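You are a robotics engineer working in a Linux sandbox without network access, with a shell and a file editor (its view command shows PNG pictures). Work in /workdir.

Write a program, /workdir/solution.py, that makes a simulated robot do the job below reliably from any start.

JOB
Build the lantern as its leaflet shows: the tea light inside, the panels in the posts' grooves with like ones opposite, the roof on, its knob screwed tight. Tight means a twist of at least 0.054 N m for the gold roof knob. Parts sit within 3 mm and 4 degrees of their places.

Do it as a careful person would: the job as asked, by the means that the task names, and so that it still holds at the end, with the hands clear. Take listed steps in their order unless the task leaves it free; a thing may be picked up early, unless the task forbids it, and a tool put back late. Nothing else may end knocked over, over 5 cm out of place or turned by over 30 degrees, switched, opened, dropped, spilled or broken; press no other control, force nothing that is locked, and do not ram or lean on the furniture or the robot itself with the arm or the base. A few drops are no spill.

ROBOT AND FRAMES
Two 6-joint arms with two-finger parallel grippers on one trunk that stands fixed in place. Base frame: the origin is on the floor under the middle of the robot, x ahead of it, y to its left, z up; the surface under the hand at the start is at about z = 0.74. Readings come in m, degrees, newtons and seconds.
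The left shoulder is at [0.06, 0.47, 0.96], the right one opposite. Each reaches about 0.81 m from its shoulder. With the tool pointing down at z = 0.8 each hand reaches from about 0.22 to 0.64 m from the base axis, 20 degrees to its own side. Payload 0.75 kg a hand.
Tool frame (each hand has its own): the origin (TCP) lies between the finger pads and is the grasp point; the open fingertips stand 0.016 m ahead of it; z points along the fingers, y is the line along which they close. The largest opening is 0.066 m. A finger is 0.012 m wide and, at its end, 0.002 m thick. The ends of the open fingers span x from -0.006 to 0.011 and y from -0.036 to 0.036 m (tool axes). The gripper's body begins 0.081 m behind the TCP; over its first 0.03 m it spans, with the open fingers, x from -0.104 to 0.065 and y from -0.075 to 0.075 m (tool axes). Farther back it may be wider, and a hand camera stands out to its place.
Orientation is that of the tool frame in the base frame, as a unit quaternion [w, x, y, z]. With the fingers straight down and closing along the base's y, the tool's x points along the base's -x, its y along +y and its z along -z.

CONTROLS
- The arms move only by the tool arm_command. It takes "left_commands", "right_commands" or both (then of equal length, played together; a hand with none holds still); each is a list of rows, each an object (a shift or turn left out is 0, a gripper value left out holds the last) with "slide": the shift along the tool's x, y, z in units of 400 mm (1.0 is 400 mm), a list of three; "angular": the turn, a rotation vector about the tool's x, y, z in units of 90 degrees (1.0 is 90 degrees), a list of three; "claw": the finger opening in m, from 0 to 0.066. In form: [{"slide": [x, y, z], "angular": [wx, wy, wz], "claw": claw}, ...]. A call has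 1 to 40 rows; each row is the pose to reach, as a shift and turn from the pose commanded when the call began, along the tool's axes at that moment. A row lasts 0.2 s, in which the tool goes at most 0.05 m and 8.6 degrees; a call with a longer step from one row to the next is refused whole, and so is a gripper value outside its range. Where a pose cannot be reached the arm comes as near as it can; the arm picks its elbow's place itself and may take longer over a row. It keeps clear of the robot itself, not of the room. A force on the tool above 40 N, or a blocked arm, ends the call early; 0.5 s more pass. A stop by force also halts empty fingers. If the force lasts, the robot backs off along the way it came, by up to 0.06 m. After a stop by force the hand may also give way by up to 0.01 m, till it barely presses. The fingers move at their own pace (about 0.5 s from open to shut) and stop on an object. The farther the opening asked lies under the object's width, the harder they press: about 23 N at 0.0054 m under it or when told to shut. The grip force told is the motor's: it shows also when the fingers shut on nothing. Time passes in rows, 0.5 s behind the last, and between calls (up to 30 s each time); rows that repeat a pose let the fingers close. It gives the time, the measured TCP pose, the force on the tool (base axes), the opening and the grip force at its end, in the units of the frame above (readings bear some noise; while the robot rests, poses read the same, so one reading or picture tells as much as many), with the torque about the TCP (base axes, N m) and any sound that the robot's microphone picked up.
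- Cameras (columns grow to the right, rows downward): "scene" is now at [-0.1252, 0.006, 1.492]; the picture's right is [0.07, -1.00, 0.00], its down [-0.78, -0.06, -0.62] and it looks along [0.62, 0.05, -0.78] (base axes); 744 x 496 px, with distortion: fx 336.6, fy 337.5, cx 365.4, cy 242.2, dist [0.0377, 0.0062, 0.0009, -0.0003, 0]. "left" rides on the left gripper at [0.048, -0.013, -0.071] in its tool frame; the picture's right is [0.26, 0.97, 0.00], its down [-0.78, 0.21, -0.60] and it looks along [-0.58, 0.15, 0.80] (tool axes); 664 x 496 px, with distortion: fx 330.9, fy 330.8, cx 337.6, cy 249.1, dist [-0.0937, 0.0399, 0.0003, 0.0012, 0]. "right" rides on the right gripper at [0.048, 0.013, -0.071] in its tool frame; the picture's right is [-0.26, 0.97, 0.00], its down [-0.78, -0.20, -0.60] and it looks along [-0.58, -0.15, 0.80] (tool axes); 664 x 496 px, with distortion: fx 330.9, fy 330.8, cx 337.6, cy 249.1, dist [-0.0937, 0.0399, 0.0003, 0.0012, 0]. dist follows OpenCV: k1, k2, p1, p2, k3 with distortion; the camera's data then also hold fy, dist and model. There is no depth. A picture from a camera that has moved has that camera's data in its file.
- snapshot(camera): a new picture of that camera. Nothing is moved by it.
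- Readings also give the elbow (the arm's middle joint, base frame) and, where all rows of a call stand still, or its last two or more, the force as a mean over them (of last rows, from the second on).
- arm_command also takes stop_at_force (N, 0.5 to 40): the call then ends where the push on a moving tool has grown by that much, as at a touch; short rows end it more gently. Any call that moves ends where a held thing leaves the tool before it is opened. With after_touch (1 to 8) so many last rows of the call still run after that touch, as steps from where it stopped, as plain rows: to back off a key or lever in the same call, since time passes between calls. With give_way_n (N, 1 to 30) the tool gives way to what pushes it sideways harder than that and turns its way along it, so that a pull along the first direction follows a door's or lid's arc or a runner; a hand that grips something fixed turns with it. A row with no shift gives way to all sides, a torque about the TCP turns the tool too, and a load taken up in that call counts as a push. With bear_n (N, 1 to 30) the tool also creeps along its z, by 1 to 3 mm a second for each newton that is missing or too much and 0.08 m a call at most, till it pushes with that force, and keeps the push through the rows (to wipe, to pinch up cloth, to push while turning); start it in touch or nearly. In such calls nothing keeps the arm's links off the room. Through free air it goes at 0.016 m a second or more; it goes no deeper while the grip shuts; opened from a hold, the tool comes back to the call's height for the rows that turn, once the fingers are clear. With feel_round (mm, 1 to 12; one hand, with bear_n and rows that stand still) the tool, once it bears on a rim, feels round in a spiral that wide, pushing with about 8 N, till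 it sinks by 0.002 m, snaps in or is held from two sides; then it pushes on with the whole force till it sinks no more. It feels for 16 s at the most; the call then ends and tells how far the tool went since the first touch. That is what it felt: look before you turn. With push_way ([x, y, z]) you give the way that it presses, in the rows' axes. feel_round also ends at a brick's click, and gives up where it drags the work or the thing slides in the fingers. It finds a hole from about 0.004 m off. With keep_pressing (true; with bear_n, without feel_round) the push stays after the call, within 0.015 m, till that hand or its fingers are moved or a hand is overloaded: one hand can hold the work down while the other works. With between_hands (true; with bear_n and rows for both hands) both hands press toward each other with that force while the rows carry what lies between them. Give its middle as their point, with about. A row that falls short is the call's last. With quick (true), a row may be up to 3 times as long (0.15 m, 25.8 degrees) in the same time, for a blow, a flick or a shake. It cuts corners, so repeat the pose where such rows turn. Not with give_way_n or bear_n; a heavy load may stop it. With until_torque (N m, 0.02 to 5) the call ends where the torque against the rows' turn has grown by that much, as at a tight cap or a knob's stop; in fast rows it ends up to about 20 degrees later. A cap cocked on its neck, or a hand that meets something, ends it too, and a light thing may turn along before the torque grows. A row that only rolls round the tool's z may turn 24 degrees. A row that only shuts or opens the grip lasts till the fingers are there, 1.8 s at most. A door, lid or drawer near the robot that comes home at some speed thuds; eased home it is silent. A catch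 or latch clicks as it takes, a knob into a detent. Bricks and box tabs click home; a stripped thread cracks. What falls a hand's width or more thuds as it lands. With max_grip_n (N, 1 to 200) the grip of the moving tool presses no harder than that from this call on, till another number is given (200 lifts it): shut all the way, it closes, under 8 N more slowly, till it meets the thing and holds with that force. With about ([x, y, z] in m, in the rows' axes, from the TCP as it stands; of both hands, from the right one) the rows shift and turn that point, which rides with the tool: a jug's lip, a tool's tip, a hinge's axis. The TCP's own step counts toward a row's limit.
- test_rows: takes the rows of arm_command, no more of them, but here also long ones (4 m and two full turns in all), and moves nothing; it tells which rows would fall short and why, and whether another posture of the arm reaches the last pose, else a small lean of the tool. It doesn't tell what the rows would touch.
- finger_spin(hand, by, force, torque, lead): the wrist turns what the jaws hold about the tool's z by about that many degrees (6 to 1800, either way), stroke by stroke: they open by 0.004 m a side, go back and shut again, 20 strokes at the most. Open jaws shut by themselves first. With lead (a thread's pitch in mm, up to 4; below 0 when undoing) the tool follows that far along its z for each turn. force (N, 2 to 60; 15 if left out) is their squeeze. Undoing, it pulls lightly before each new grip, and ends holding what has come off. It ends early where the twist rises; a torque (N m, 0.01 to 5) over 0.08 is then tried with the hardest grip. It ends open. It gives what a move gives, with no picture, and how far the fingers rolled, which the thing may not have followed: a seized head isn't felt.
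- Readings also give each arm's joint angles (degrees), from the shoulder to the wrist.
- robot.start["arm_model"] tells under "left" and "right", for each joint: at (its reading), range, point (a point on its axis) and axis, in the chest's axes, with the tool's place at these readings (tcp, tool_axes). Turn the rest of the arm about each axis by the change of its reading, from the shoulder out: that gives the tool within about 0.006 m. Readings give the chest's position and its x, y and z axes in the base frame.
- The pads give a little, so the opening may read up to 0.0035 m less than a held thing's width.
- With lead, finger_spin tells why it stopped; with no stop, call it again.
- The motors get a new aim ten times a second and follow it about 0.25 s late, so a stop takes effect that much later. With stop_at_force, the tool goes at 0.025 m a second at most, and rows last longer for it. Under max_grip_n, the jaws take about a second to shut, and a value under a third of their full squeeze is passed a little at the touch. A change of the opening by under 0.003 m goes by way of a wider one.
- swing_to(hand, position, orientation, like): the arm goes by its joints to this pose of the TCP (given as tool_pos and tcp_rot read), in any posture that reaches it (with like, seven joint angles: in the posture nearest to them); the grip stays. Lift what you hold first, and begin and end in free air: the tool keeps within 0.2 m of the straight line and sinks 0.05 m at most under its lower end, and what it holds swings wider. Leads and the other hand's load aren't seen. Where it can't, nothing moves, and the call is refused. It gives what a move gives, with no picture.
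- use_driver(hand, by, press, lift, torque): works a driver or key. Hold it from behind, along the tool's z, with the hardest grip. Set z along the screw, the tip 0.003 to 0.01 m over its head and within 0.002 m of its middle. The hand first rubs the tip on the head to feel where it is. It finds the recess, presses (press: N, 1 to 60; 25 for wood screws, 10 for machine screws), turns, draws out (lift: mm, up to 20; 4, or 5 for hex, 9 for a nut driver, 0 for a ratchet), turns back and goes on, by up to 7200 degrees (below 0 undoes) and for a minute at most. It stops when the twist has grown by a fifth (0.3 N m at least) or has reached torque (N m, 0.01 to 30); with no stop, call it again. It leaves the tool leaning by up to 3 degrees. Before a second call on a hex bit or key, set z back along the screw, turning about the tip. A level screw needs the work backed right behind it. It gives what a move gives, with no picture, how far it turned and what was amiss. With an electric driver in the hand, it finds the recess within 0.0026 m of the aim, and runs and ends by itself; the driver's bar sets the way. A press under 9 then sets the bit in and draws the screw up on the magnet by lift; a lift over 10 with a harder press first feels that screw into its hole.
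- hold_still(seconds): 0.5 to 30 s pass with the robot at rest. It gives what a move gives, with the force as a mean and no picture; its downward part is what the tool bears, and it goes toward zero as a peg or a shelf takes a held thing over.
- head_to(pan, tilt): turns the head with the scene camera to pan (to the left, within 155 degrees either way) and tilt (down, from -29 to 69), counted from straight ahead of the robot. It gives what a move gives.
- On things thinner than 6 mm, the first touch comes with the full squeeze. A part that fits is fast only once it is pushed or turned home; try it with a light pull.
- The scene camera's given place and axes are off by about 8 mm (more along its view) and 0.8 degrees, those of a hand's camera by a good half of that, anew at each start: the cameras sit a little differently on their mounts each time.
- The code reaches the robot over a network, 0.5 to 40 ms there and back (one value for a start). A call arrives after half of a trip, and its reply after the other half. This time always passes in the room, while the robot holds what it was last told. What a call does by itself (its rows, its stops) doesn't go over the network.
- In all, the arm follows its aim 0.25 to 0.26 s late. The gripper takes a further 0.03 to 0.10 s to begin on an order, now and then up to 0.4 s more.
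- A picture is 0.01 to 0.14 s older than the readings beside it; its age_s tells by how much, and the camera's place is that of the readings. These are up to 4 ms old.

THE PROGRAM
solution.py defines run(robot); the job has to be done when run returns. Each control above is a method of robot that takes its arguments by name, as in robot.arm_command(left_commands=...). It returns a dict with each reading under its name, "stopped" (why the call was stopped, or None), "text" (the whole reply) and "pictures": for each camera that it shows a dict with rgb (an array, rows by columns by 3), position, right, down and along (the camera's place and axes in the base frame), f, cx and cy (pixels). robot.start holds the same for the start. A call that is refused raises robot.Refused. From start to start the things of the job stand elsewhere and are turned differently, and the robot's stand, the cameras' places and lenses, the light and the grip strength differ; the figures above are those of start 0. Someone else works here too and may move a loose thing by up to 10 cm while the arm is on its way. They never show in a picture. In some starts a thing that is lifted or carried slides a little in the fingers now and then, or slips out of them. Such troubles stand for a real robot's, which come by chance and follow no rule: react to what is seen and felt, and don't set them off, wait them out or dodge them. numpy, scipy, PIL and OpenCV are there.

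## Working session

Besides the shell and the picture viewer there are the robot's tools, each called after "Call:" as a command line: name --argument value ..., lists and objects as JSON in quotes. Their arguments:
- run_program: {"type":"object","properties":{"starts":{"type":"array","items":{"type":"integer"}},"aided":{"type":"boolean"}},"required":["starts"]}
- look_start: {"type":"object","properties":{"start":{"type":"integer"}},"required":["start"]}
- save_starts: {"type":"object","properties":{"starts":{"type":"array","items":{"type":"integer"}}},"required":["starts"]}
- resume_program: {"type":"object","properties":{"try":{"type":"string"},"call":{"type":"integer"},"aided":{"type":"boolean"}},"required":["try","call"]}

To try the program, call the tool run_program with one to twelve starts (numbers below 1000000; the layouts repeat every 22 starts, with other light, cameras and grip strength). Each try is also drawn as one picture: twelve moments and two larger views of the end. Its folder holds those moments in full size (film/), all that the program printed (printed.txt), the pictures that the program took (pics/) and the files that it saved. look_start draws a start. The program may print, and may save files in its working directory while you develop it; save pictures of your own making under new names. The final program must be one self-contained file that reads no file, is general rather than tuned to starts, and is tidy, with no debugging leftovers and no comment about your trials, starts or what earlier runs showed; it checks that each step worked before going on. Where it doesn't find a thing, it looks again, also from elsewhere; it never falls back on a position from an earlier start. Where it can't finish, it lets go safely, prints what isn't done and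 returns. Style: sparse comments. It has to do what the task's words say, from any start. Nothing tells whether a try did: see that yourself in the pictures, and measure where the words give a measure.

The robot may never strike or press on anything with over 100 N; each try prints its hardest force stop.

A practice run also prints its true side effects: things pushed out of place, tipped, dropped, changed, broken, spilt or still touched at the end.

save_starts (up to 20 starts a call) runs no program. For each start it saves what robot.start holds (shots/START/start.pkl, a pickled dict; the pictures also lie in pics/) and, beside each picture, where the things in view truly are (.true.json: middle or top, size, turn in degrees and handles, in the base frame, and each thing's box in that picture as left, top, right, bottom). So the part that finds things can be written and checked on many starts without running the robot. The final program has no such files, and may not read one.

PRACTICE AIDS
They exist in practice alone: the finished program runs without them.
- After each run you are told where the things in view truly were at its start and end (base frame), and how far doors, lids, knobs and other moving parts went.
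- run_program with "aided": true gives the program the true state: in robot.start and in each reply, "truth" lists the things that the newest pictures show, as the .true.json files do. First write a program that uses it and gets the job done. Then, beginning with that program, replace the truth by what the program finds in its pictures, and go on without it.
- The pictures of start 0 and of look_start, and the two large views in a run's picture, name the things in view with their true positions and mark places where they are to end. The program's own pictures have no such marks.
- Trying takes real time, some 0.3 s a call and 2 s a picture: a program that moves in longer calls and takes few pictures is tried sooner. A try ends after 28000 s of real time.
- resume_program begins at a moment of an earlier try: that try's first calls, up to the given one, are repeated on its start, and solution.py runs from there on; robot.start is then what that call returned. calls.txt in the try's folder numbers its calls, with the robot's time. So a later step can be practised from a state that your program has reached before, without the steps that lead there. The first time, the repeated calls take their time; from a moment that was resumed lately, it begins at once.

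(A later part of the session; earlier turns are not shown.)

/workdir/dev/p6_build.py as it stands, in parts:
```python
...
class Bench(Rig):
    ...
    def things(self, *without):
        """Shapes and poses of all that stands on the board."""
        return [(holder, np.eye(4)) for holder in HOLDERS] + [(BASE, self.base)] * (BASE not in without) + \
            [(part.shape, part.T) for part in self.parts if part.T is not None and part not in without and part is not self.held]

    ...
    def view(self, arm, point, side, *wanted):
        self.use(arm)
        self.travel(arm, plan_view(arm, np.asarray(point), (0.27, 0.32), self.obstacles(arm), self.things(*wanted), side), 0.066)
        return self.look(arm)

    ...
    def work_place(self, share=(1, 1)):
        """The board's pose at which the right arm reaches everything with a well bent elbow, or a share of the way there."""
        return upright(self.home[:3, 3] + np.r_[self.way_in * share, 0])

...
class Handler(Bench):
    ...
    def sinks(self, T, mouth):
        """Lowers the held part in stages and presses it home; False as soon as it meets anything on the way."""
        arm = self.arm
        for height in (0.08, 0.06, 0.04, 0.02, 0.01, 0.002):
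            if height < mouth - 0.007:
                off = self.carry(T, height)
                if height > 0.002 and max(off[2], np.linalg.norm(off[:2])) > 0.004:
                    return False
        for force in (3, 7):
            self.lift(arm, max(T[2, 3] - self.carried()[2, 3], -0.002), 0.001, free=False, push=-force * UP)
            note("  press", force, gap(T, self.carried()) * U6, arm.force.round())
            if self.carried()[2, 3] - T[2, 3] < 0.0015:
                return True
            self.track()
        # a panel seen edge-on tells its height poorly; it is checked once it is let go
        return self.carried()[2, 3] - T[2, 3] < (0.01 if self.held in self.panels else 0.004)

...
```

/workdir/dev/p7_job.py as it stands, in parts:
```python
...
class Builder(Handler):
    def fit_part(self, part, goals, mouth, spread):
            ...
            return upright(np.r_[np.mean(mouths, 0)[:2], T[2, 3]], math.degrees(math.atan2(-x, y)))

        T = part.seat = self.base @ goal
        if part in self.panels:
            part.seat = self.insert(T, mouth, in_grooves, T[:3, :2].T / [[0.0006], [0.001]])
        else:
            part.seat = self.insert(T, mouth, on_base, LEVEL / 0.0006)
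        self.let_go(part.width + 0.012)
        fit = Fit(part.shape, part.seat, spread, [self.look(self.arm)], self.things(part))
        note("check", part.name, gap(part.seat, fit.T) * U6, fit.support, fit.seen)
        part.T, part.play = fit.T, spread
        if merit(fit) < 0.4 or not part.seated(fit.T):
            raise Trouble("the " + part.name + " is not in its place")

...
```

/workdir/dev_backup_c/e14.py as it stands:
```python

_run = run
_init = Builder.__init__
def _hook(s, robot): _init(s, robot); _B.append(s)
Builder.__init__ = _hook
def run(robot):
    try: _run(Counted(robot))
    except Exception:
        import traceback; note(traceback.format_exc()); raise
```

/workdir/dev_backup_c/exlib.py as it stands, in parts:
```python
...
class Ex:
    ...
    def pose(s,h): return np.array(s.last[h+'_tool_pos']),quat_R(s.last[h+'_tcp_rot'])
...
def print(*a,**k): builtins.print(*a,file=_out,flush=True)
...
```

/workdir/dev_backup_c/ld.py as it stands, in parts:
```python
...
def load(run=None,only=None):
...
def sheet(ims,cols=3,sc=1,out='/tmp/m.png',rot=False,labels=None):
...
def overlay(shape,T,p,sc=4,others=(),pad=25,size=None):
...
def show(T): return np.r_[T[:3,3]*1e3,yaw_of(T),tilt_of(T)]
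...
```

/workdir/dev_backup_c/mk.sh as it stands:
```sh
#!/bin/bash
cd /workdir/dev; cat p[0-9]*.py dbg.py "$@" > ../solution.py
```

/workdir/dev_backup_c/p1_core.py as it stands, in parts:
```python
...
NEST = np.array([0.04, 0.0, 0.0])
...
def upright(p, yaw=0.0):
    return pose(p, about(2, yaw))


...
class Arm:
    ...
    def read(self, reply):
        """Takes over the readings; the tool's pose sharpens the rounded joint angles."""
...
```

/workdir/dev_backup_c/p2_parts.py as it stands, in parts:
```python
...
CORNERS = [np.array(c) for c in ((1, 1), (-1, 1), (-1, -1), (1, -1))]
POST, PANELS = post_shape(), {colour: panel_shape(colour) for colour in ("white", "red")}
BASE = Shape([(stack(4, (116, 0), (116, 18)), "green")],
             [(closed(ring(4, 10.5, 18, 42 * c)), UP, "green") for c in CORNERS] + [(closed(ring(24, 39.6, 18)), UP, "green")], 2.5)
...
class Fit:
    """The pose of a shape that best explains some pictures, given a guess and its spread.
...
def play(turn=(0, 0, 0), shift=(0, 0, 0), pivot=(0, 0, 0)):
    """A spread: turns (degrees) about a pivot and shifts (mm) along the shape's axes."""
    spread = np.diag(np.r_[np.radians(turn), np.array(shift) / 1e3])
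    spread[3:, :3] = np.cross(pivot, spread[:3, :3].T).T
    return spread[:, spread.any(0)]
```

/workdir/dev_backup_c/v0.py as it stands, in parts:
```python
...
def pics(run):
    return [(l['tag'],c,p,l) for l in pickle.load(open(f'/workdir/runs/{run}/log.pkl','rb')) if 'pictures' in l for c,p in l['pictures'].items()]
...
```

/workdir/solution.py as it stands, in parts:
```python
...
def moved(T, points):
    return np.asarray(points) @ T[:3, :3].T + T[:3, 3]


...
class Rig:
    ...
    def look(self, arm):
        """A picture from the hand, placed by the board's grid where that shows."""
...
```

```bash
cd /workdir/runs; grep -E "at hold|push|^board|HEAR.*force|=== state (in|back|survey)" 048_start230/out.txt | cut -c1-150; echo; grep -B4 "^check panel" 048_start229/out.txt | grep -E "pic|TRUE|check" | cut -c1-150 | head -12; cd ../dev; python3 - <<'E'
import glob,re,numpy as np
for f in sorted(glob.glob('/workdir/runs/04[0-8]*/out.txt')):
    m=0
    for l in open(f):
        if l.startswith('  push'):
            v=[float(x) for x in re.findall(r'-?\d+\.?\d*',l)]
            if len(v)==14: m=max(m,np.linalg.norm(v[3:6]),np.linalg.norm(v[10:13]))
    if m>24: print(f[14:27],round(m))
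E
```

```text
board 0.5 0.591 352.974 [ 0.56 -0.01  0.75] 1.485 0.365
board 0.525 0.585 388.54 [ 0.56 -0.01  0.75] 1.499 0.35
=== state survey call 22 t 47.6
at hold [-0.05 -0.43 -0.02  1.84 -0.02  2.03]
at hold [-0.01  0.24 -0.18 -0.81 -1.07 -0.95]
  push [-0.11  0.01  0.01] [9. 4. 2.] 19.1 [-0.13  0.01  0.1 ] [11. -4. -0.] 19.2
  push [ 2.01 -0.22  0.67] [17.  1. -5.] 19.4 [0.74 0.57 0.75] [16. -2. -6.] 19.2
  push [ 2.41 -0.08  0.93] [15.  1. -5.] 19.4 [1.56 0.68 0.6 ] [16. -3. -6.] 19.2
board 0.549 0.592 415.002 [ 0.48 -0.01  0.75] -0.13 0.464
at hold [ 0.16 -0.29  0.08  0.68  0.38  0.15]
at hold [ 0.18 -0.   -0.05 -0.01  0.68 -0.63]
  push [-0.06 -0.11  0.1 ] [-3. 13.  1.] 19.0 [-0.1  -0.08  0.06] [-3. -3. -2.] 18.9
  push [ 0.31 -1.51 -0.25] [-6. 12.  0.] 19.2 [-2.03  2.72  0.8 ] [-5.  1. -6.] 19.1
  push [ 0.87  0.35 -0.29] [-10.  17.   6.] 19.2 [-1.25  7.9   0.56] [-7.  4.  4.] 19.1
  push [ 0.28 -0.41 -0.6 ] [-8. 15.  1.] 19.2 [-0.98  9.46  0.36] [-9.  6.  8.] 19.1
  push [-1.39 -0.93  0.26] [-10.  18.   2.] 19.2 [-0.46  8.93 -0.25] [-12.   6.   5.] 19.1
  push [-1.59 -2.77  1.25] [-12.  18.   1.] 19.2 [ 0.1   7.37 -0.36] [-10.   8.   4.] 18.9
  push [-1.16 -2.92  1.02] [-14.  20.   1.] 19.1 [ 0.4   6.92 -0.39] [-9.  8.  4.] 18.9
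board 0.536 0.616 403.377 [ 0.48 -0.26  0.75] 0.09 0.438
=== state in call 116 t 227.5
at hold [ 0.01  0.14  0.23 -0.76  0.75  0.1 ]
at hold [-0.47 -0.74 -0.05  3.61 -2.91  3.65]
  push [1.3  0.31 1.79] [-5.  6. -1.] 19.1 [ 0.05  0.32 -0.02] [ -2. -12.  -4.] 19.1
  HEAR 778.7 stopped in row 12 (right hand): the force on the tool passed its limit at 40 N (the readings are from after the stop); the commanded pose
board 0.71 0.682 396.971 [ 0.48 -0.24  0.75] 0.036 0.518
at hold [ 0.06  0.04  0.24 -1.15  1.31  0.17]
at hold [-0.2   0.05  0.22  0.92 -0.34 -1.16]
  push [0.01 0.37 1.08] [-6.  6. -3.] 19.1 [0.09 0.33 0.1 ] [  3. -13.  -2.] 19.0
  push [-3.44 -5.38  0.92] [ 12.  -9. -10.] 19.2 [ 1.34 -3.08 -0.1 ] [ -7. -11.  -0.] 19.2
  push [-2.15 -3.62  1.25] [10. -5. -8.] 19.2 [-0.04 -0.22  0.09] [ -7. -10.  -4.] 19.2
  push [-1.53 -5.01  1.39] [10. -5. -6.] 19.2 [ 0.16 -0.68  0.42] [-10. -12.   1.] 19.2
  push [-0.83 -2.86  1.96] [ -0.  -2. -11.] 19.2 [0.47 2.25 0.7 ] [-11. -10.  -0.] 19.2
  push [-2.24 -4.37  2.24] [-15.   1.   1.] 19.2 [-0.5   1.28  1.1 ] [-12. -12.  -3.] 19.2
board 0.708 0.679 391.499 [ 0.55 -0.03  0.75] 1.604 0.423
=== state back call 592 t 826.9

  pic 45
    TRUE post(-42 -43 z5 y180 t0) post(-43 41 z5 y90 t0) panel(-42 -1 z18 y-89 t0) 
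check panel [-0.03  0.72 -0.27 -0.4   0.08  5.87] 0.895 115.32
    TRUE post(43 -41 z5 y-89 t0) panel(42 -0 z18 y-89 t0) 
  pic 55
check panel [-0.01  0.06  0.   -0.05 -0.    6.23] 0.947 90.0
  pic 63
    TRUE panel(1 -42 z18 y0 t0) panel(-42 0 z18 y-90 t0) 
check panel [-0.37 -0.02 -0.2   0.   -0.26  2.67] 0.855 115.114
  pic 69
    TRUE post(-43 42 z5 y91 t0) panel(1 -42 z18 y1 t0) panel(-1 43 z18 y181 t0) 
check panel [ 0.27 -0.08  0.03  0.   -0.02  5.19] 0.995 80.0
048_start230/ 24
```

```bash
cd /workdir/dev; cat > t230.py <<'E'
exec(open('ld.py').read().split("if __name__")[0])
for r in sorted(glob.glob('/workdir/runs/04[138]*/')):
    last=None;out=[]
    for f in sorted(glob.glob(r+'pic[0-9]*.pkl')):
        d=pickle.load(open(f,'rb'))
        if d['name']=='scene':
            t=[x for x in d['truth'] or [] if x['name']=='lantern base']
            if t: out.append((f[-7:-4],np.array(t[0]['centre'][:2]),t[0]['yaw']))
    if out and min(o[1][0] for o in out)<out[0][1][0]-0.06:
        print(r[-13:],' | '.join('%s %.0f %.0f %.1f'%(n,*(c-out[0][1])*1e3,y+90) for n,c,y in out[1:]))
E
python3 t230.py; grep -A3 "HEAR 778" ../runs/048_start230/out.txt | cut -c1-60; grep -B3 "^at hold" ../runs/048_start230/out.txt | grep pic; grep -n -i "feet\|foot" *.md notes* 2>/dev/null | head
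```

```text
  HEAR 778.7 stopped in row 12 (right hand): the force on th
  HEAR 781.5 None ['stops so far: 1, the hardest at 40 N']
board 0.71 0.682 396.971 [ 0.48 -0.24  0.75] 0.036 0.518
  pic 99
  pic 15
  pic 16
  pic 24
  pic 25
  pic 97
  pic 98
  pic 101
```

```bash
cd /workdir/dev; cat > t230.py <<'E'
exec(open('ld.py').read().split("if __name__")[0])
for r in sorted(glob.glob('/workdir/runs/04[138]*/')):
    out=[]
    for f in sorted(glob.glob(r+'pic[0-9]*.pkl')):
        d=pickle.load(open(f,'rb'))
        t=[x for x in d['truth'] or [] if x['name']=='lantern base']
        if t:
            o=(f[-7:-4],np.array(t[0]['centre']),t[0]['yaw'])
            if not out or np.linalg.norm(o[1]-out[-1][1])>0.004: out.append(o)
    if out and min(o[1][0] for o in out)<out[0][1][0]-0.06:
        print(r[-13:],out[0][1][:2],' | '.join('%s %.0f %.0f %.1f y%.1f'%(n,*(c-out[0][1])*1e3,y+90) for n,c,y in out[1:]))
E
python3 t230.py; python3 ld.py 048_start230 3 0.8 97 98 99
```

```text
041_start112/ [ 0.49 -0.03] 019 -63 -218 0.0 y0.0 | 101 -14 -20 0.0 y0.0
041_start123/ [ 0.54 -0.08] 014 -75 -183 0.0 y0.0 | 089 -9 -18 0.0 y0.0
041_start125/ [0.49 0.02] 022 -62 -270 0.0 y0.0 | 098 -9 -17 0.0 y0.0
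041_start126/ [0.49 0.02] 013 -67 -268 0.0 y-1.0 | 091 -22 -19 0.0 y1.0
041_start127/ [ 0.49 -0.03] 014 -65 -217 0.0 y0.0 | 090 -15 -10 0.0 y0.0
041_start128/ [ 0.54 -0.03] 018 -74 -239 0.0 y1.0 | 092 -9 -19 0.0 y0.0
041_start130/ [ 0.54 -0.13] 015 -78 -136 0.0 y0.0 | 088 -9 -18 0.0 y0.0
043_start132/ [0.54 0.02] 013 -78 -279 0.0 y0.0 | 089 -9 -13 0.0 y0.0
043_start134/ [ 0.49 -0.03] 018 -62 -219 0.0 y0.0 | 095 -7 -15 0.0 y0.0
043_start136/ [0.59 0.02] 017 -77 -300 0.0 y0.0 | 090 -12 -23 0.0 y-1.0 | 093 -7 -4 0.0 y-1.0
043_start137/ [ 0.49 -0.03] 014 -66 -221 0.0 y0.0 | 092 -8 -11 0.0 y-1.0
043_start138/ [ 0.54 -0.03] 019 -79 -242 0.0 y0.0 | 094 -11 -15 0.0 y0.0
043_start139/ [0.49 0.07] 017 -68 -318 0.0 y0.0 | 091 -9 -21 0.0 y-1.0
043_start140/ [0.54 0.02] 018 -77 -282 0.0 y0.0 | 095 -3 -14 0.0 y0.0
043_start141/ [0.49 0.07] 013 -62 -325 0.0 y0.0 | 088 -6 -13 0.0 y0.0
043_start142/ [ 0.59 -0.03] 018 -77 0 0.0 y0.0 | 026 -74 -260 0.0 y0.0 | 106 -6 -19 0.0 y0.0
048_start222/ [ 0.49 -0.03] 018 -67 -219 0.0 y0.0 | 097 -12 -19 0.0 y0.0
048_start224/ [0.59 0.02] 017 -78 -287 0.0 y0.0 | 020 -78 -303 0.0 y0.0 | 098 -10 -26 0.0 y0.0
048_start225/ [ 0.49 -0.03] 014 -65 -219 0.0 y0.0 | 093 -8 -15 0.0 y0.0
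048_start226/ [ 0.54 -0.03] 019 -76 -242 0.0 y0.0 | 096 -8 -19 0.0 y0.0
048_start227/ [0.49 0.07] 017 -69 -319 0.0 y0.0 | 092 -9 -17 0.0 y-1.0
048_start228/ [0.54 0.02] 018 -79 -281 0.0 y0.0 | 095 -9 -20 0.0 y0.0
048_start229/ [0.49 0.07] 013 -61 -316 0.0 y-1.0 | 096 -8 -17 0.0 y0.0
048_start230/ [ 0.59 -0.03] 022 -76 1 0.0 y-2.0 | 026 -83 -250 0.0 y-1.0 | 099 -83 -232 0.0 y-2.0 | 102 -10 -17 0.0 y0.0
048_start232/ [ 0.54 -0.13] 015 -79 -138 0.0 y-1.0 | 088 -9 -13 0.0 y0.0
048_start233/ [ 0.54 -0.08] 014 -74 -187 0.0 y0.0 | 088 -8 -17 0.0 y-1.0
```

View /tmp/m.png

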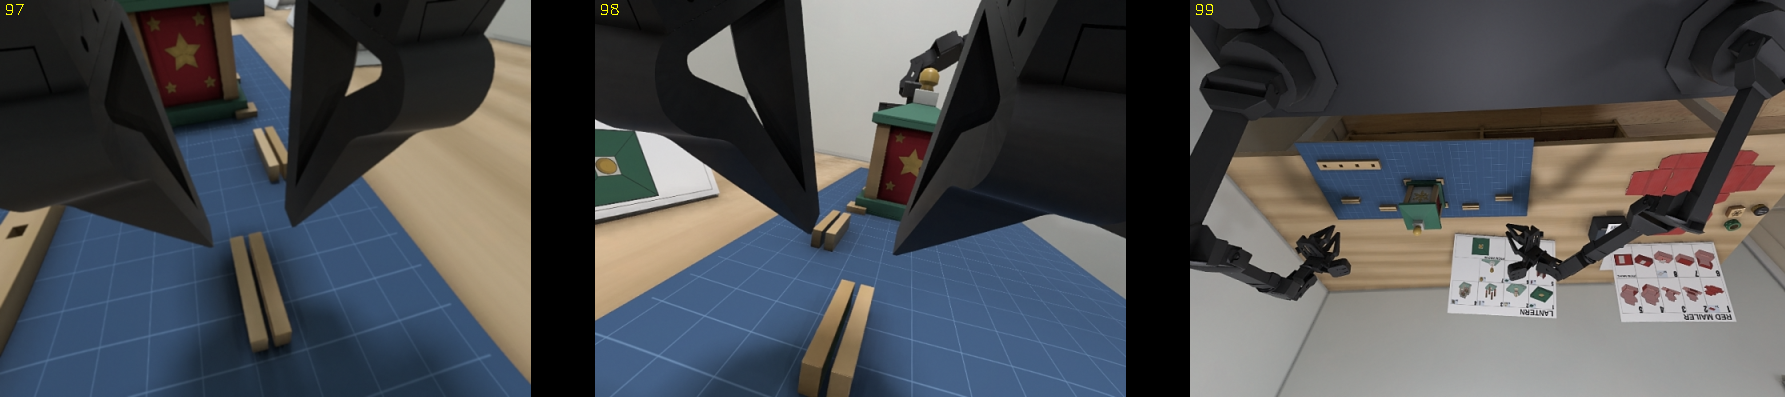

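```bash
cd /workdir/dev; python3 - <<'E'
def sub(f,a,b):
    s=open(f).read(); assert s.count(a)==1,(f,a,s.count(a)); open(f,'w').write(s.replace(a,b))
sub('p6_build.py','return upright(self.home[:3, 3] + np.r_[self.way_in * share, 0])','return self.home @ pose(np.r_[self.way_in * share, 0])')
E
cat > t229.py <<'E'
exec(open('ld.py').read().split("if __name__")[0])
P=load('048_start229',[45,55]); ims=[]
for n,T in ((45,upright((-0.002,0,0.018),0)),(55,upright((0.082,0,0.018),0))):
    p=P[n]; posts=[(POST,upright(np.r_[NEST[:2]+0.042*c,0.005],90*k)) for k,c in enumerate(CORNERS)]+[(BASE,pose(NEST))]
    ims.append(overlay(PANELS['white'],T,p,others=posts,size=650))
    f=Fit(PANELS['white'],T,play((1, 1.5, 1), (1, 1, 4)),[p],posts); print(show(f.T),f.support,f.seen,f.score)
    g=Fit(PANELS['white'],T,play((1, 1.5, 1), (1, 1, 0)),[p],posts); print(show(g.T),g.support,g.seen,g.score)
    ims.append(overlay(PANELS['white'],f.T,p,others=posts,size=650))
sheet(ims,4)
E
python3 t229.py
```

```text
[-2.16 -0.14 23.89  0.04  0.78] 0.8974667125403987 96.33739324985092 86.4596036146553
[-2.07  0.   18.    0.14  0.19] 0.9871259067521033 84.0 82.91857616717668
[82.    0.   24.11  0.31  0.25] 0.9655138067222556 88.0 84.9652149915585
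[81.83  0.   18.    0.32  0.16] 0.9583061772797034 89.0 85.2892497778936
```

View /tmp/m.png

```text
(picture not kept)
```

```bash
cd /workdir/dev; grep -n "self.home @ pose" p6_build.py; python3 - <<'E'
def sub(f,a,b):
    s=open(f).read(); assert s.count(a)==1,(f,a,s.count(a)); open(f,'w').write(s.replace(a,b))
sub('p7_job.py','''        fit = Fit(part.shape, part.seat, spread, [self.look(self.arm)], self.things(part))
''','''        pics = [self.look(self.arm)]
        if part in self.panels:
            pics.append(self.view(self.arm, moved(part.seat, part.shape.middle), -20 if part.shape is PANELS["white"] else 70, part))
        fit = Fit(part.shape, part.seat, spread, pics, self.things(part))
''')
sub('p6_build.py','it is checked once it is let go','it is checked from its face once it is let go')
E
./mk.sh e14.py; python3 -c "import ast;ast.parse(open('/workdir/solution.py').read())" && echo ok
```

```text
157:        return self.home @ pose(np.r_[self.way_in * share, 0])
ok
```

Call:
run_program --starts '[230,229,234,235,236,237,238,239,240,241,242,243]' --aided true

```text
start 230: the program ran to its end; ended at 819 s after 605 calls; force stops 0; side effects: none; picture: runs/049_start230/film.png
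truly, at the start (base frame, m): battery tea light middle [0.674, 0.309, 0.771], turned -52.0 degrees; grooved corner post middle [0.46, -0.175, 0.809], turned 0.0 degrees; grooved corner post middle [0.46, -0.225, 0.809], turned 0.0 degrees; grooved corner post middle [0.46, -0.275, 0.809], turned 90.0 degrees; grooved corner post middle [0.46, -0.325, 0.809], turned -90.0 degrees; white snowflake panel middle [0.649, 0.12, 0.8], turned -90.0 degrees; red star panel middle [0.609, -0.3, 0.8], turned -90.0 degrees; white snowflake panel middle [0.649, -0.18, 0.8], turned -90.0 degrees; red star panel middle [0.609, 0.24, 0.8], turned -90.0 degrees; lantern roof middle [0.529, 0.199, 0.781], turned -168.0 degrees; gold roof knob middle [0.364, -0.003, 0.755], turned -175.0 degrees; blue project board middle [0.55, -0.03, 0.754], turned -90.0 degrees; lantern base middle [0.59, -0.03, 0.761], turned -90.0 degrees
truly, at the end (base frame, m): grooved corner post middle [0.538, -0.097, 0.813], turned 179.0 degrees; grooved corner post middle [0.539, -0.013, 0.813], turned 90.0 degrees; grooved corner post middle [0.623, -0.013, 0.813], turned -1.0 degrees; white snowflake panel middle [0.538, -0.055, 0.818], turned -91.0 degrees; red star panel middle [0.581, -0.013, 0.818], turned 179.0 degrees; lantern roof middle [0.58, -0.055, 0.892], turned 180.0 degrees; gold roof knob middle [0.58, -0.055, 0.93], turned 158.0 degrees; red mailer right front ear middle [0.425, 0.545, 0.741], turned to -0.0 degrees (shut 90.0, open 0.0); red mailer front wall middle [0.424, 0.66, 0.741], turned to 0.0 degrees (shut 90.0, open 0.0); red mailer right outer wall middle [0.51, 0.537, 0.741], turned to -0.0 degrees (shut 90.0, open 0.0); red mailer right wall top middle [0.51, 0.504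, 0.741], turned to 0.0 degrees (shut 90.0, open 0.0); red mailer right inner wall middle [0.51, 0.472, 0.741], turned to 0.0 degrees (shut 90.0, open 0.0); red mailer middle [0.51, 0.66, 0.741], turned -90.0 degrees; red mailer left front ear middle [0.425, 0.775, 0.741], turned to -0.0 degrees (shut 90.0, open 0.0); red mailer right back ear middle [0.595, 0.545, 0.741], turned to 0.0 degrees (shut 90.0, open 0.0); red mailer left outer wall middle [0.51, 0.783, 0.741], turned to -0.0 degrees (shut 90.0, open 0.0)
truly, parts that move: red mailer right front ear turns from 90 (shut) to 0 (open) degrees: -0 at the start, -0 to -0 on the way, -0 at the end; red mailer front wall turns from 90 (shut) to 0 (open) degrees: 0 at the start, 0 to 0 on the way, 0 at the end; red mailer right outer wall turns from 90 (shut) to 0 (open) degrees: -0 at the start, -0 to -0 on the way, -0 at the end; red mailer right wall top turns from 90 (shut) to 0 (open) degrees: 0 at the start, 0 to 0 on the way, 0 at the end; red mailer right inner wall turns from 90 (shut) to 0 (open) degrees: 0 at the start, 0 to 0 on the way, 0 at the end; red mailer right back ear turns from 90 (shut) to 0 (open) degrees: 0 at the start, 0 to 0 on the way, 0 at the end; red mailer left front ear turns from 90 (shut) to 0 (open) degrees: -0 at the start, -0 to -0 on the way, -0 at the end; red mailer left outer wall turns from 90 (shut) to 0 (open) degrees: -0 at the start, -0 to -0 on the way, -0 at the end
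Trying again: the roof has slipped
Sliding the board: a move ended early: stopped in row 3 (left hand): the held thing left the tool; the commanded pose is now the measured one
The lantern is built.

start 229: the program ran to its end; ended at 692 s after 491 calls; force stops 0; side effects: none; picture: runs/049_start229/film.png
truly, at the start (base frame, m): battery tea light middle [0.388, 0.087, 0.771], turned -37.0 degrees; grooved corner post middle [0.36, -0.075, 0.809], turned 0.0 degrees; grooved corner post middle [0.36, -0.125, 0.809], turned 0.0 degrees; grooved corner post middle [0.36, -0.175, 0.809], turned 90.0 degrees; grooved corner post middle [0.36, -0.225, 0.809], turned -90.0 degrees; white snowflake panel middle [0.549, 0.22, 0.8], turned -90.0 degrees; red star panel middle [0.509, -0.2, 0.8], turned -90.0 degrees; white snowflake panel middle [0.549, -0.08, 0.8], turned -90.0 degrees; red star panel middle [0.509, 0.34, 0.8], turned -90.0 degrees; lantern roof middle [0.33, 0.327, 0.781], turned -77.0 degrees; gold roof knob middle [0.436, -0.133, 0.767], turned -48.0 degrees; blue project board middle [0.45, 0.07, 0.754], turned -90.0 degrees; lantern base middle [0.49, 0.07, 0.761], turned -90.0 degrees
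truly, at the end (base frame, m): grooved corner post middle [0.441, 0.011, 0.813], turned 179.0 degrees; grooved corner post middle [0.441, 0.095, 0.813], turned 89.0 degrees; grooved corner post middle [0.525, 0.095, 0.813], turned -1.0 degrees; white snowflake panel middle [0.441, 0.053, 0.818], turned -90.0 degrees; red star panel middle [0.483, 0.095, 0.818], turned 179.0 degrees; lantern roof middle [0.482, 0.054, 0.892], turned 180.0 degrees; gold roof knob middle [0.482, 0.054, 0.93], turned -167.0 degrees; red mailer right front ear middle [0.325, 0.645, 0.741], turned to -0.0 degrees (shut 90.0, open 0.0); red mailer right inner wall middle [0.41, 0.572, 0.741], turned to 0.0 degrees (shut 90.0, open 0.0); red mailer right wall top middle [0.41, 0.604, 0.741], turned to 0.0 degrees (shut 90.0, open 0.0); red mailer right outer wall middle [0.41, 0.637, 0.741], turned to -0.0 degrees (shut 90.0, open 0.0); red mailer front wall middle [0.324, 0.76, 0.741], turned to 0.0 degrees (shut 90.0, open 0.0); address label middle [0.576, 0.51, 0.815], turned -90.0 degrees; red mailer right back ear middle [0.495, 0.645, 0.741], turned to 0.0 degrees (shut 90.0, open 0.0); red mailer middle [0.41, 0.76, 0.741], turned -90.0 degrees; red mailer back wall middle [0.496, 0.76, 0.741], turned to -0.0 degrees (shut 90.0, open 0.0)
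truly, parts that move: red mailer right front ear turns from 90 (shut) to 0 (open) degrees: -0 at the start, -0 to -0 on the way, -0 at the end; red mailer right inner wall turns from 90 (shut) to 0 (open) degrees: 0 at the start, 0 to 0 on the way, 0 at the end; red mailer right wall top turns from 90 (shut) to 0 (open) degrees: 0 at the start, 0 to 0 on the way, 0 at the end; red mailer right outer wall turns from 90 (shut) to 0 (open) degrees: -0 at the start, -0 to -0 on the way, -0 at the end; red mailer front wall turns from 90 (shut) to 0 (open) degrees: 0 at the start, 0 to 0 on the way, 0 at the end; red mailer right back ear turns from 90 (shut) to 0 (open) degrees: 0 at the start, 0 to 0 on the way, 0 at the end; red mailer back wall turns from 90 (shut) to 0 (open) degrees: -0 at the start, -0 to -0 on the way, -0 at the end
The lantern is built.

start 234: the program ran to its end; ended at 704 s after 509 calls; force stops 0; side effects: none; picture: runs/049_start234/film.png
truly, at the start (base frame, m): battery tea light middle [0.355, 0.319, 0.771], turned -77.0 degrees; grooved corner post middle [0.41, -0.125, 0.809], turned 0.0 degrees; grooved corner post middle [0.41, -0.175, 0.809], turned 0.0 degrees; grooved corner post middle [0.41, -0.225, 0.809], turned 90.0 degrees; grooved corner post middle [0.41, -0.275, 0.809], turned -90.0 degrees; white snowflake panel middle [0.599, 0.17, 0.8], turned -90.0 degrees; red star panel middle [0.559, -0.25, 0.8], turned -90.0 degrees; white snowflake panel middle [0.599, -0.13, 0.8], turned -90.0 degrees; red star panel middle [0.559, 0.29, 0.8], turned -90.0 degrees; lantern roof middle [0.474, 0.278, 0.781], turned -105.0 degrees; gold roof knob middle [0.338, -0.268, 0.767], turned -111.0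 degrees; blue project board middle [0.5, 0.02, 0.754], turned -90.0 degrees; lantern base middle [0.54, 0.02, 0.761], turned -90.0 degrees
truly, at the end (base frame, m): grooved corner post middle [0.49, -0.037, 0.813], turned -179.0 degrees; grooved corner post middle [0.491, 0.047, 0.813], turned 89.0 degrees; grooved corner post middle [0.575, 0.047, 0.813], turned -1.0 degrees; white snowflake panel middle [0.491, 0.005, 0.818], turned -90.0 degrees; red star panel middle [0.533, 0.047, 0.818], turned 179.0 degrees; lantern roof middle [0.533, 0.005, 0.892], turned -90.0 degrees; gold roof knob middle [0.533, 0.005, 0.93], turned 23.0 degrees; red mailer right front ear middle [0.375, 0.595, 0.741], turned to -0.0 degrees (shut 90.0, open 0.0); red mailer right wall top middle [0.46, 0.554, 0.741], turned to 0.0 degrees (shut 90.0, open 0.0); red mailer right outer wall middle [0.46, 0.587, 0.741], turned to -0.0 degrees (shut 90.0, open 0.0); red mailer front wall middle [0.374, 0.71, 0.741], turned to 0.0 degrees (shut 90.0, open 0.0); red mailer right inner wall middle [0.46, 0.522, 0.741], turned to 0.0 degrees (shut 90.0, open 0.0); red mailer middle [0.46, 0.71, 0.741], turned -90.0 degrees; red mailer right back ear middle [0.544, 0.595, 0.741], turned to 0.0 degrees (shut 90.0, open 0.0); red mailer left front ear middle [0.375, 0.825, 0.741], turned to -0.0 degrees (shut 90.0, open 0.0); address label middle [0.625, 0.46, 0.815], turned -90.0 degrees
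truly, parts that move: red mailer right front ear turns from 90 (shut) to 0 (open) degrees: -0 at the start, -0 to -0 on the way, -0 at the end; red mailer right wall top turns from 90 (shut) to 0 (open) degrees: 0 at the start, 0 to 0 on the way, 0 at the end; red mailer right outer wall turns from 90 (shut) to 0 (open) degrees: -0 at the start, -0 to -0 on the way, -0 at the end; red mailer right inner wall turns from 90 (shut) to 0 (open) degrees: 0 at the start, 0 to 0 on the way, 0 at the end; red mailer front wall turns from 90 (shut) to 0 (open) degrees: 0 at the start, 0 to 0 on the way, 0 at the end; red mailer right back ear turns from 90 (shut) to 0 (open) degrees: 0 at the start, 0 to 0 on the way, 0 at the end; red mailer left front ear turns from 90 (shut) to 0 (open) degrees: -0 at the start, -0 to -0 on the way, -0 at the end
The lantern is built.

start 235: the program ran to its end; ended at 762 s after 562 calls; force stops 0; side effects: none; picture: runs/049_start235/film.png
truly, at the start (base frame, m): battery tea light middle [0.568, 0.275, 0.771], turned -128.0 degrees; grooved corner post middle [0.36, -0.125, 0.809], turned 0.0 degrees; grooved corner post middle [0.36, -0.175, 0.809], turned 0.0 degrees; grooved corner post middle [0.36, -0.225, 0.809], turned 90.0 degrees; grooved corner post middle [0.36, -0.275, 0.809], turned -90.0 degrees; white snowflake panel middle [0.549, 0.17, 0.8], turned -90.0 degrees; red star panel middle [0.509, -0.25, 0.8], turned -90.0 degrees; white snowflake panel middle [0.549, -0.13, 0.8], turned -90.0 degrees; red star panel middle [0.509, 0.29, 0.8], turned -90.0 degrees; lantern roof middle [0.321, 0.354, 0.78], turned -176.0 degrees; gold roof knob middle [0.418, -0.242, 0.767], turned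 -53.0 degrees; blue project board middle [0.45, 0.02, 0.754], turned -90.0 degrees; lantern base middle [0.49, 0.02, 0.761], turned -90.0 degrees
truly, at the end (base frame, m): grooved corner post middle [0.441, -0.045, 0.813], turned -179.0 degrees; grooved corner post middle [0.44, 0.039, 0.813], turned 91.0 degrees; grooved corner post middle [0.524, 0.039, 0.813], turned 1.0 degrees; white snowflake panel middle [0.44, -0.003, 0.818], turned -89.0 degrees; red star panel middle [0.483, 0.04, 0.818], turned -180.0 degrees; lantern roof middle [0.483, -0.003, 0.892], turned -179.0 degrees; gold roof knob middle [0.483, -0.003, 0.93], turned 67.0 degrees; red mailer right front ear middle [0.325, 0.595, 0.741], turned to -0.0 degrees (shut 90.0, open 0.0); red mailer right wall top middle [0.41, 0.554, 0.741], turned to 0.0 degrees (shut 90.0, open 0.0); red mailer right outer wall middle [0.41, 0.587, 0.741], turned to -0.0 degrees (shut 90.0, open 0.0); red mailer right inner wall middle [0.41, 0.522, 0.741], turned to 0.0 degrees (shut 90.0, open 0.0); red mailer front wall middle [0.324, 0.71, 0.741], turned to 0.0 degrees (shut 90.0, open 0.0); red mailer middle [0.41, 0.71, 0.741], turned -90.0 degrees; red mailer right back ear middle [0.495, 0.595, 0.741], turned to 0.0 degrees (shut 90.0, open 0.0); address label middle [0.576, 0.46, 0.815], turned -90.0 degrees; red mailer back wall middle [0.496, 0.71, 0.741], turned to -0.0 degrees (shut 90.0, open 0.0)
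truly, parts that move: red mailer right front ear turns from 90 (shut) to 0 (open) degrees: -0 at the start, -0 to -0 on the way, -0 at the end; red mailer right wall top turns from 90 (shut) to 0 (open) degrees: 0 at the start, 0 to 0 on the way, 0 at the end; red mailer right outer wall turns from 90 (shut) to 0 (open) degrees: -0 at the start, -0 to -0 on the way, -0 at the end; red mailer right inner wall turns from 90 (shut) to 0 (open) degrees: 0 at the start, 0 to 0 on the way, 0 at the end; red mailer front wall turns from 90 (shut) to 0 (open) degrees: 0 at the start, 0 to 0 on the way, 0 at the end; red mailer right back ear turns from 90 (shut) to 0 (open) degrees: 0 at the start, 0 to 0 on the way, 0 at the end; red mailer back wall turns from 90 (shut) to 0 (open) degrees: -0 at the start, -0 to -0 on the way, -0 at the end
The lantern is built.

start 236: the program ran to its end; ended at 833 s after 618 calls; force stops 0; side effects: none; picture: runs/049_start236/film.png
truly, at the start (base frame, m): battery tea light middle [0.335, -0.015, 0.771], turned -89.0 degrees; grooved corner post middle [0.36, -0.125, 0.809], turned 0.0 degrees; grooved corner post middle [0.36, -0.175, 0.809], turned 0.0 degrees; grooved corner post middle [0.36, -0.225, 0.809], turned 90.0 degrees; grooved corner post middle [0.36, -0.275, 0.809], turned -90.0 degrees; white snowflake panel middle [0.549, 0.17, 0.8], turned -90.0 degrees; red star panel middle [0.509, -0.25, 0.8], turned -90.0 degrees; white snowflake panel middle [0.549, -0.13, 0.8], turned -90.0 degrees; red star panel middle [0.509, 0.29, 0.8], turned -90.0 degrees; lantern roof middle [0.337, 0.347, 0.781], turned 48.0 degrees; lantern base middle [0.49, 0.02, 0.761], turned -90.0 degrees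; blue project board middle [0.45, 0.02, 0.754], turned -90.0 degrees; address label middle [0.576, 0.46, 0.815], turned -90.0 degrees; lantern leaflet middle [0.764, 0.031, 0.873], turned -84.0 degrees; label feeder middle [0.616, 0.46, 0.777], turned -90.0 degrees; red mailer right inner wall middle [0.41, 0.522, 0.741], turned to 0.0 degrees (shut 90.0, open 0.0)
truly, at the end (base frame, m): grooved corner post middle [0.438, -0.042, 0.813], turned -180.0 degrees; grooved corner post middle [0.438, 0.042, 0.813], turned 91.0 degrees; grooved corner post middle [0.522, 0.041, 0.813], turned 0.0 degrees; white snowflake panel middle [0.438, -0.001, 0.818], turned -90.0 degrees; red star panel middle [0.48, 0.041, 0.818], turned 179.0 degrees; lantern roof middle [0.48, -0.001, 0.892], turned -89.0 degrees; gold roof knob middle [0.48, -0.001, 0.93], turned 104.0 degrees; red mailer right front ear middle [0.325, 0.595, 0.741], turned to -0.0 degrees (shut 90.0, open 0.0); red mailer right wall top middle [0.41, 0.554, 0.741], turned to 0.0 degrees (shut 90.0, open 0.0); red mailer right outer wall middle [0.41, 0.587, 0.741], turned to -0.0 degrees (shut 90.0, open 0.0); red mailer right inner wall middle [0.41, 0.522, 0.741], turned to 0.0 degrees (shut 90.0, open 0.0); red mailer front wall middle [0.324, 0.71, 0.741], turned to 0.0 degrees (shut 90.0, open 0.0); red mailer middle [0.41, 0.71, 0.741], turned -90.0 degrees; red mailer right back ear middle [0.495, 0.595, 0.741], turned to 0.0 degrees (shut 90.0, open 0.0); address label middle [0.576, 0.46, 0.815], turned -90.0 degrees; red mailer back wall middle [0.496, 0.71, 0.741], turned to -0.0 degrees (shut 90.0, open 0.0)
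truly, parts that move: red mailer right inner wall turns from 90 (shut) to 0 (open) degrees: 0 at the start, 0 to 0 on the way, 0 at the end; red mailer right front ear turns from 90 (shut) to 0 (open) degrees: -0 at the start, -0 to -0 on the way, -0 at the end; red mailer right wall top turns from 90 (shut) to 0 (open) degrees: 0 at the start, 0 to 0 on the way, 0 at the end; red mailer right outer wall turns from 90 (shut) to 0 (open) degrees: -0 at the start, -0 to -0 on the way, -0 at the end; red mailer front wall turns from 90 (shut) to 0 (open) degrees: 0 at the start, 0 to 0 on the way, 0 at the end; red mailer right back ear turns from 90 (shut) to 0 (open) degrees: 0 at the start, 0 to 0 on the way, 0 at the end; red mailer back wall turns from 90 (shut) to 0 (open) degrees: -0 at the start, -0 to -0 on the way, -0 at the end
The lantern is built.

start 237: the program ran to its end; ended at 696 s after 499 calls; force stops 0; side effects: none; picture: runs/049_start237/film.png
truly, at the start (base frame, m): battery tea light middle [0.425, 0.099, 0.771], turned -102.0 degrees; grooved corner post middle [0.36, -0.175, 0.809], turned 0.0 degrees; grooved corner post middle [0.36, -0.225, 0.809], turned 0.0 degrees; grooved corner post middle [0.36, -0.275, 0.809], turned 90.0 degrees; grooved corner post middle [0.36, -0.325, 0.809], turned -90.0 degrees; white snowflake panel middle [0.549, 0.12, 0.8], turned -90.0 degrees; red star panel middle [0.509, -0.3, 0.8], turned -90.0 degrees; white snowflake panel middle [0.549, -0.18, 0.8], turned -90.0 degrees; red star panel middle [0.509, 0.24, 0.8], turned -90.0 degrees; lantern roof middle [0.33, 0.261, 0.781], turned -79.0 degrees; gold roof knob middle [0.465, -0.37, 0.767], turned 176.0 degrees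; blue project board middle [0.45, -0.03, 0.754], turned -90.0 degrees; lantern base middle [0.49, -0.03, 0.761], turned -90.0 degrees
truly, at the end (base frame, m): grooved corner post middle [0.442, -0.092, 0.813], turned 180.0 degrees; grooved corner post middle [0.442, -0.008, 0.813], turned 90.0 degrees; grooved corner post middle [0.526, -0.008, 0.813], turned -1.0 degrees; white snowflake panel middle [0.442, -0.051, 0.818], turned -90.0 degrees; red star panel middle [0.485, -0.008, 0.818], turned 179.0 degrees; lantern roof middle [0.485, -0.051, 0.892], turned -180.0 degrees; gold roof knob middle [0.485, -0.051, 0.93], turned -83.0 degrees; red mailer right front ear middle [0.325, 0.545, 0.741], turned to -0.0 degrees (shut 90.0, open 0.0); red mailer front wall middle [0.324, 0.66, 0.741], turned to 0.0 degrees (shut 90.0, open 0.0); red mailer right outer wall middle [0.41, 0.537, 0.741], turned to -0.0 degrees (shut 90.0, open 0.0); red mailer right wall top middle [0.41, 0.504, 0.741], turned to 0.0 degrees (shut 90.0, open 0.0); red mailer right inner wall middle [0.41, 0.472, 0.741], turned to 0.0 degrees (shut 90.0, open 0.0); red mailer middle [0.41, 0.66, 0.741], turned -90.0 degrees; red mailer right back ear middle [0.495, 0.545, 0.741], turned to 0.0 degrees (shut 90.0, open 0.0); red mailer left front ear middle [0.325, 0.775, 0.741], turned to -0.0 degrees (shut 90.0, open 0.0); red mailer back wall middle [0.496, 0.66, 0.741], turned to -0.0 degrees (shut 90.0, open 0.0)
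truly, parts that move: red mailer right front ear turns from 90 (shut) to 0 (open) degrees: -0 at the start, -0 to -0 on the way, -0 at the end; red mailer front wall turns from 90 (shut) to 0 (open) degrees: 0 at the start, 0 to 0 on the way, 0 at the end; red mailer right outer wall turns from 90 (shut) to 0 (open) degrees: -0 at the start, -0 to -0 on the way, -0 at the end; red mailer right wall top turns from 90 (shut) to 0 (open) degrees: 0 at the start, 0 to 0 on the way, 0 at the end; red mailer right inner wall turns from 90 (shut) to 0 (open) degrees: 0 at the start, 0 to 0 on the way, 0 at the end; red mailer right back ear turns from 90 (shut) to 0 (open) degrees: 0 at the start, 0 to 0 on the way, 0 at the end; red mailer left front ear turns from 90 (shut) to 0 (open) degrees: -0 at the start, -0 to -0 on the way, -0 at the end; red mailer back wall turns from 90 (shut) to 0 (open) degrees: -0 at the start, -0 to -0 on the way, -0 at the end
The lantern is built.

start 238: the program ran to its end; ended at 704 s after 499 calls; force stops 0; side effects: none; picture: runs/049_start238/film.png
truly, at the start (base frame, m): battery tea light middle [0.392, 0.03, 0.771], turned 93.0 degrees; grooved corner post middle [0.41, -0.175, 0.809], turned 0.0 degrees; grooved corner post middle [0.41, -0.225, 0.809], turned 0.0 degrees; grooved corner post middle [0.41, -0.275, 0.809], turned 90.0 degrees; grooved corner post middle [0.41, -0.325, 0.809], turned -90.0 degrees; white snowflake panel middle [0.599, 0.12, 0.8], turned -90.0 degrees; red star panel middle [0.559, -0.3, 0.8], turned -90.0 degrees; white snowflake panel middle [0.599, -0.18, 0.8], turned -90.0 degrees; red star panel middle [0.559, 0.24, 0.8], turned -90.0 degrees; lantern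 roof middle [0.362, 0.289, 0.78], turned -90.0 degrees; gold roof knob middle [0.489, 0.156, 0.767], turned -71.0 degrees; blue project board middle [0.5, -0.03, 0.754], turned -90.0 degrees; lantern base middle [0.54, -0.03, 0.761], turned -90.0 degrees
truly, at the end (base frame, m): grooved corner post middle [0.49, -0.093, 0.813], turned -179.0 degrees; grooved corner post middle [0.489, -0.009, 0.813], turned 92.0 degrees; grooved corner post middle [0.573, -0.009, 0.813], turned 1.0 degrees; white snowflake panel middle [0.49, -0.052, 0.818], turned -89.0 degrees; red star panel middle [0.532, -0.009, 0.818], turned -180.0 degrees; lantern roof middle [0.532, -0.051, 0.892], turned 92.0 degrees; gold roof knob middle [0.532, -0.051, 0.93], turned 32.0 degrees; red mailer right front ear middle [0.375, 0.545, 0.741], turned to -0.0 degrees (shut 90.0, open 0.0); red mailer front wall middle [0.374, 0.66, 0.741], turned to 0.0 degrees (shut 90.0, open 0.0); red mailer right outer wall middle [0.46, 0.537, 0.741], turned to -0.0 degrees (shut 90.0, open 0.0); red mailer right wall top middle [0.46, 0.504, 0.741], turned to 0.0 degrees (shut 90.0, open 0.0); red mailer right inner wall middle [0.46, 0.472, 0.741], turned to 0.0 degrees (shut 90.0, open 0.0); red mailer middle [0.46, 0.66, 0.741], turned -90.0 degrees; red mailer left front ear middle [0.375, 0.775, 0.741], turned to -0.0 degrees (shut 90.0, open 0.0); red mailer right back ear middle [0.545, 0.545, 0.741], turned to 0.0 degrees (shut 90.0, open 0.0); red mailer back wall middle [0.546, 0.66, 0.741], turned to -0.0 degrees (shut 90.0, open 0.0)
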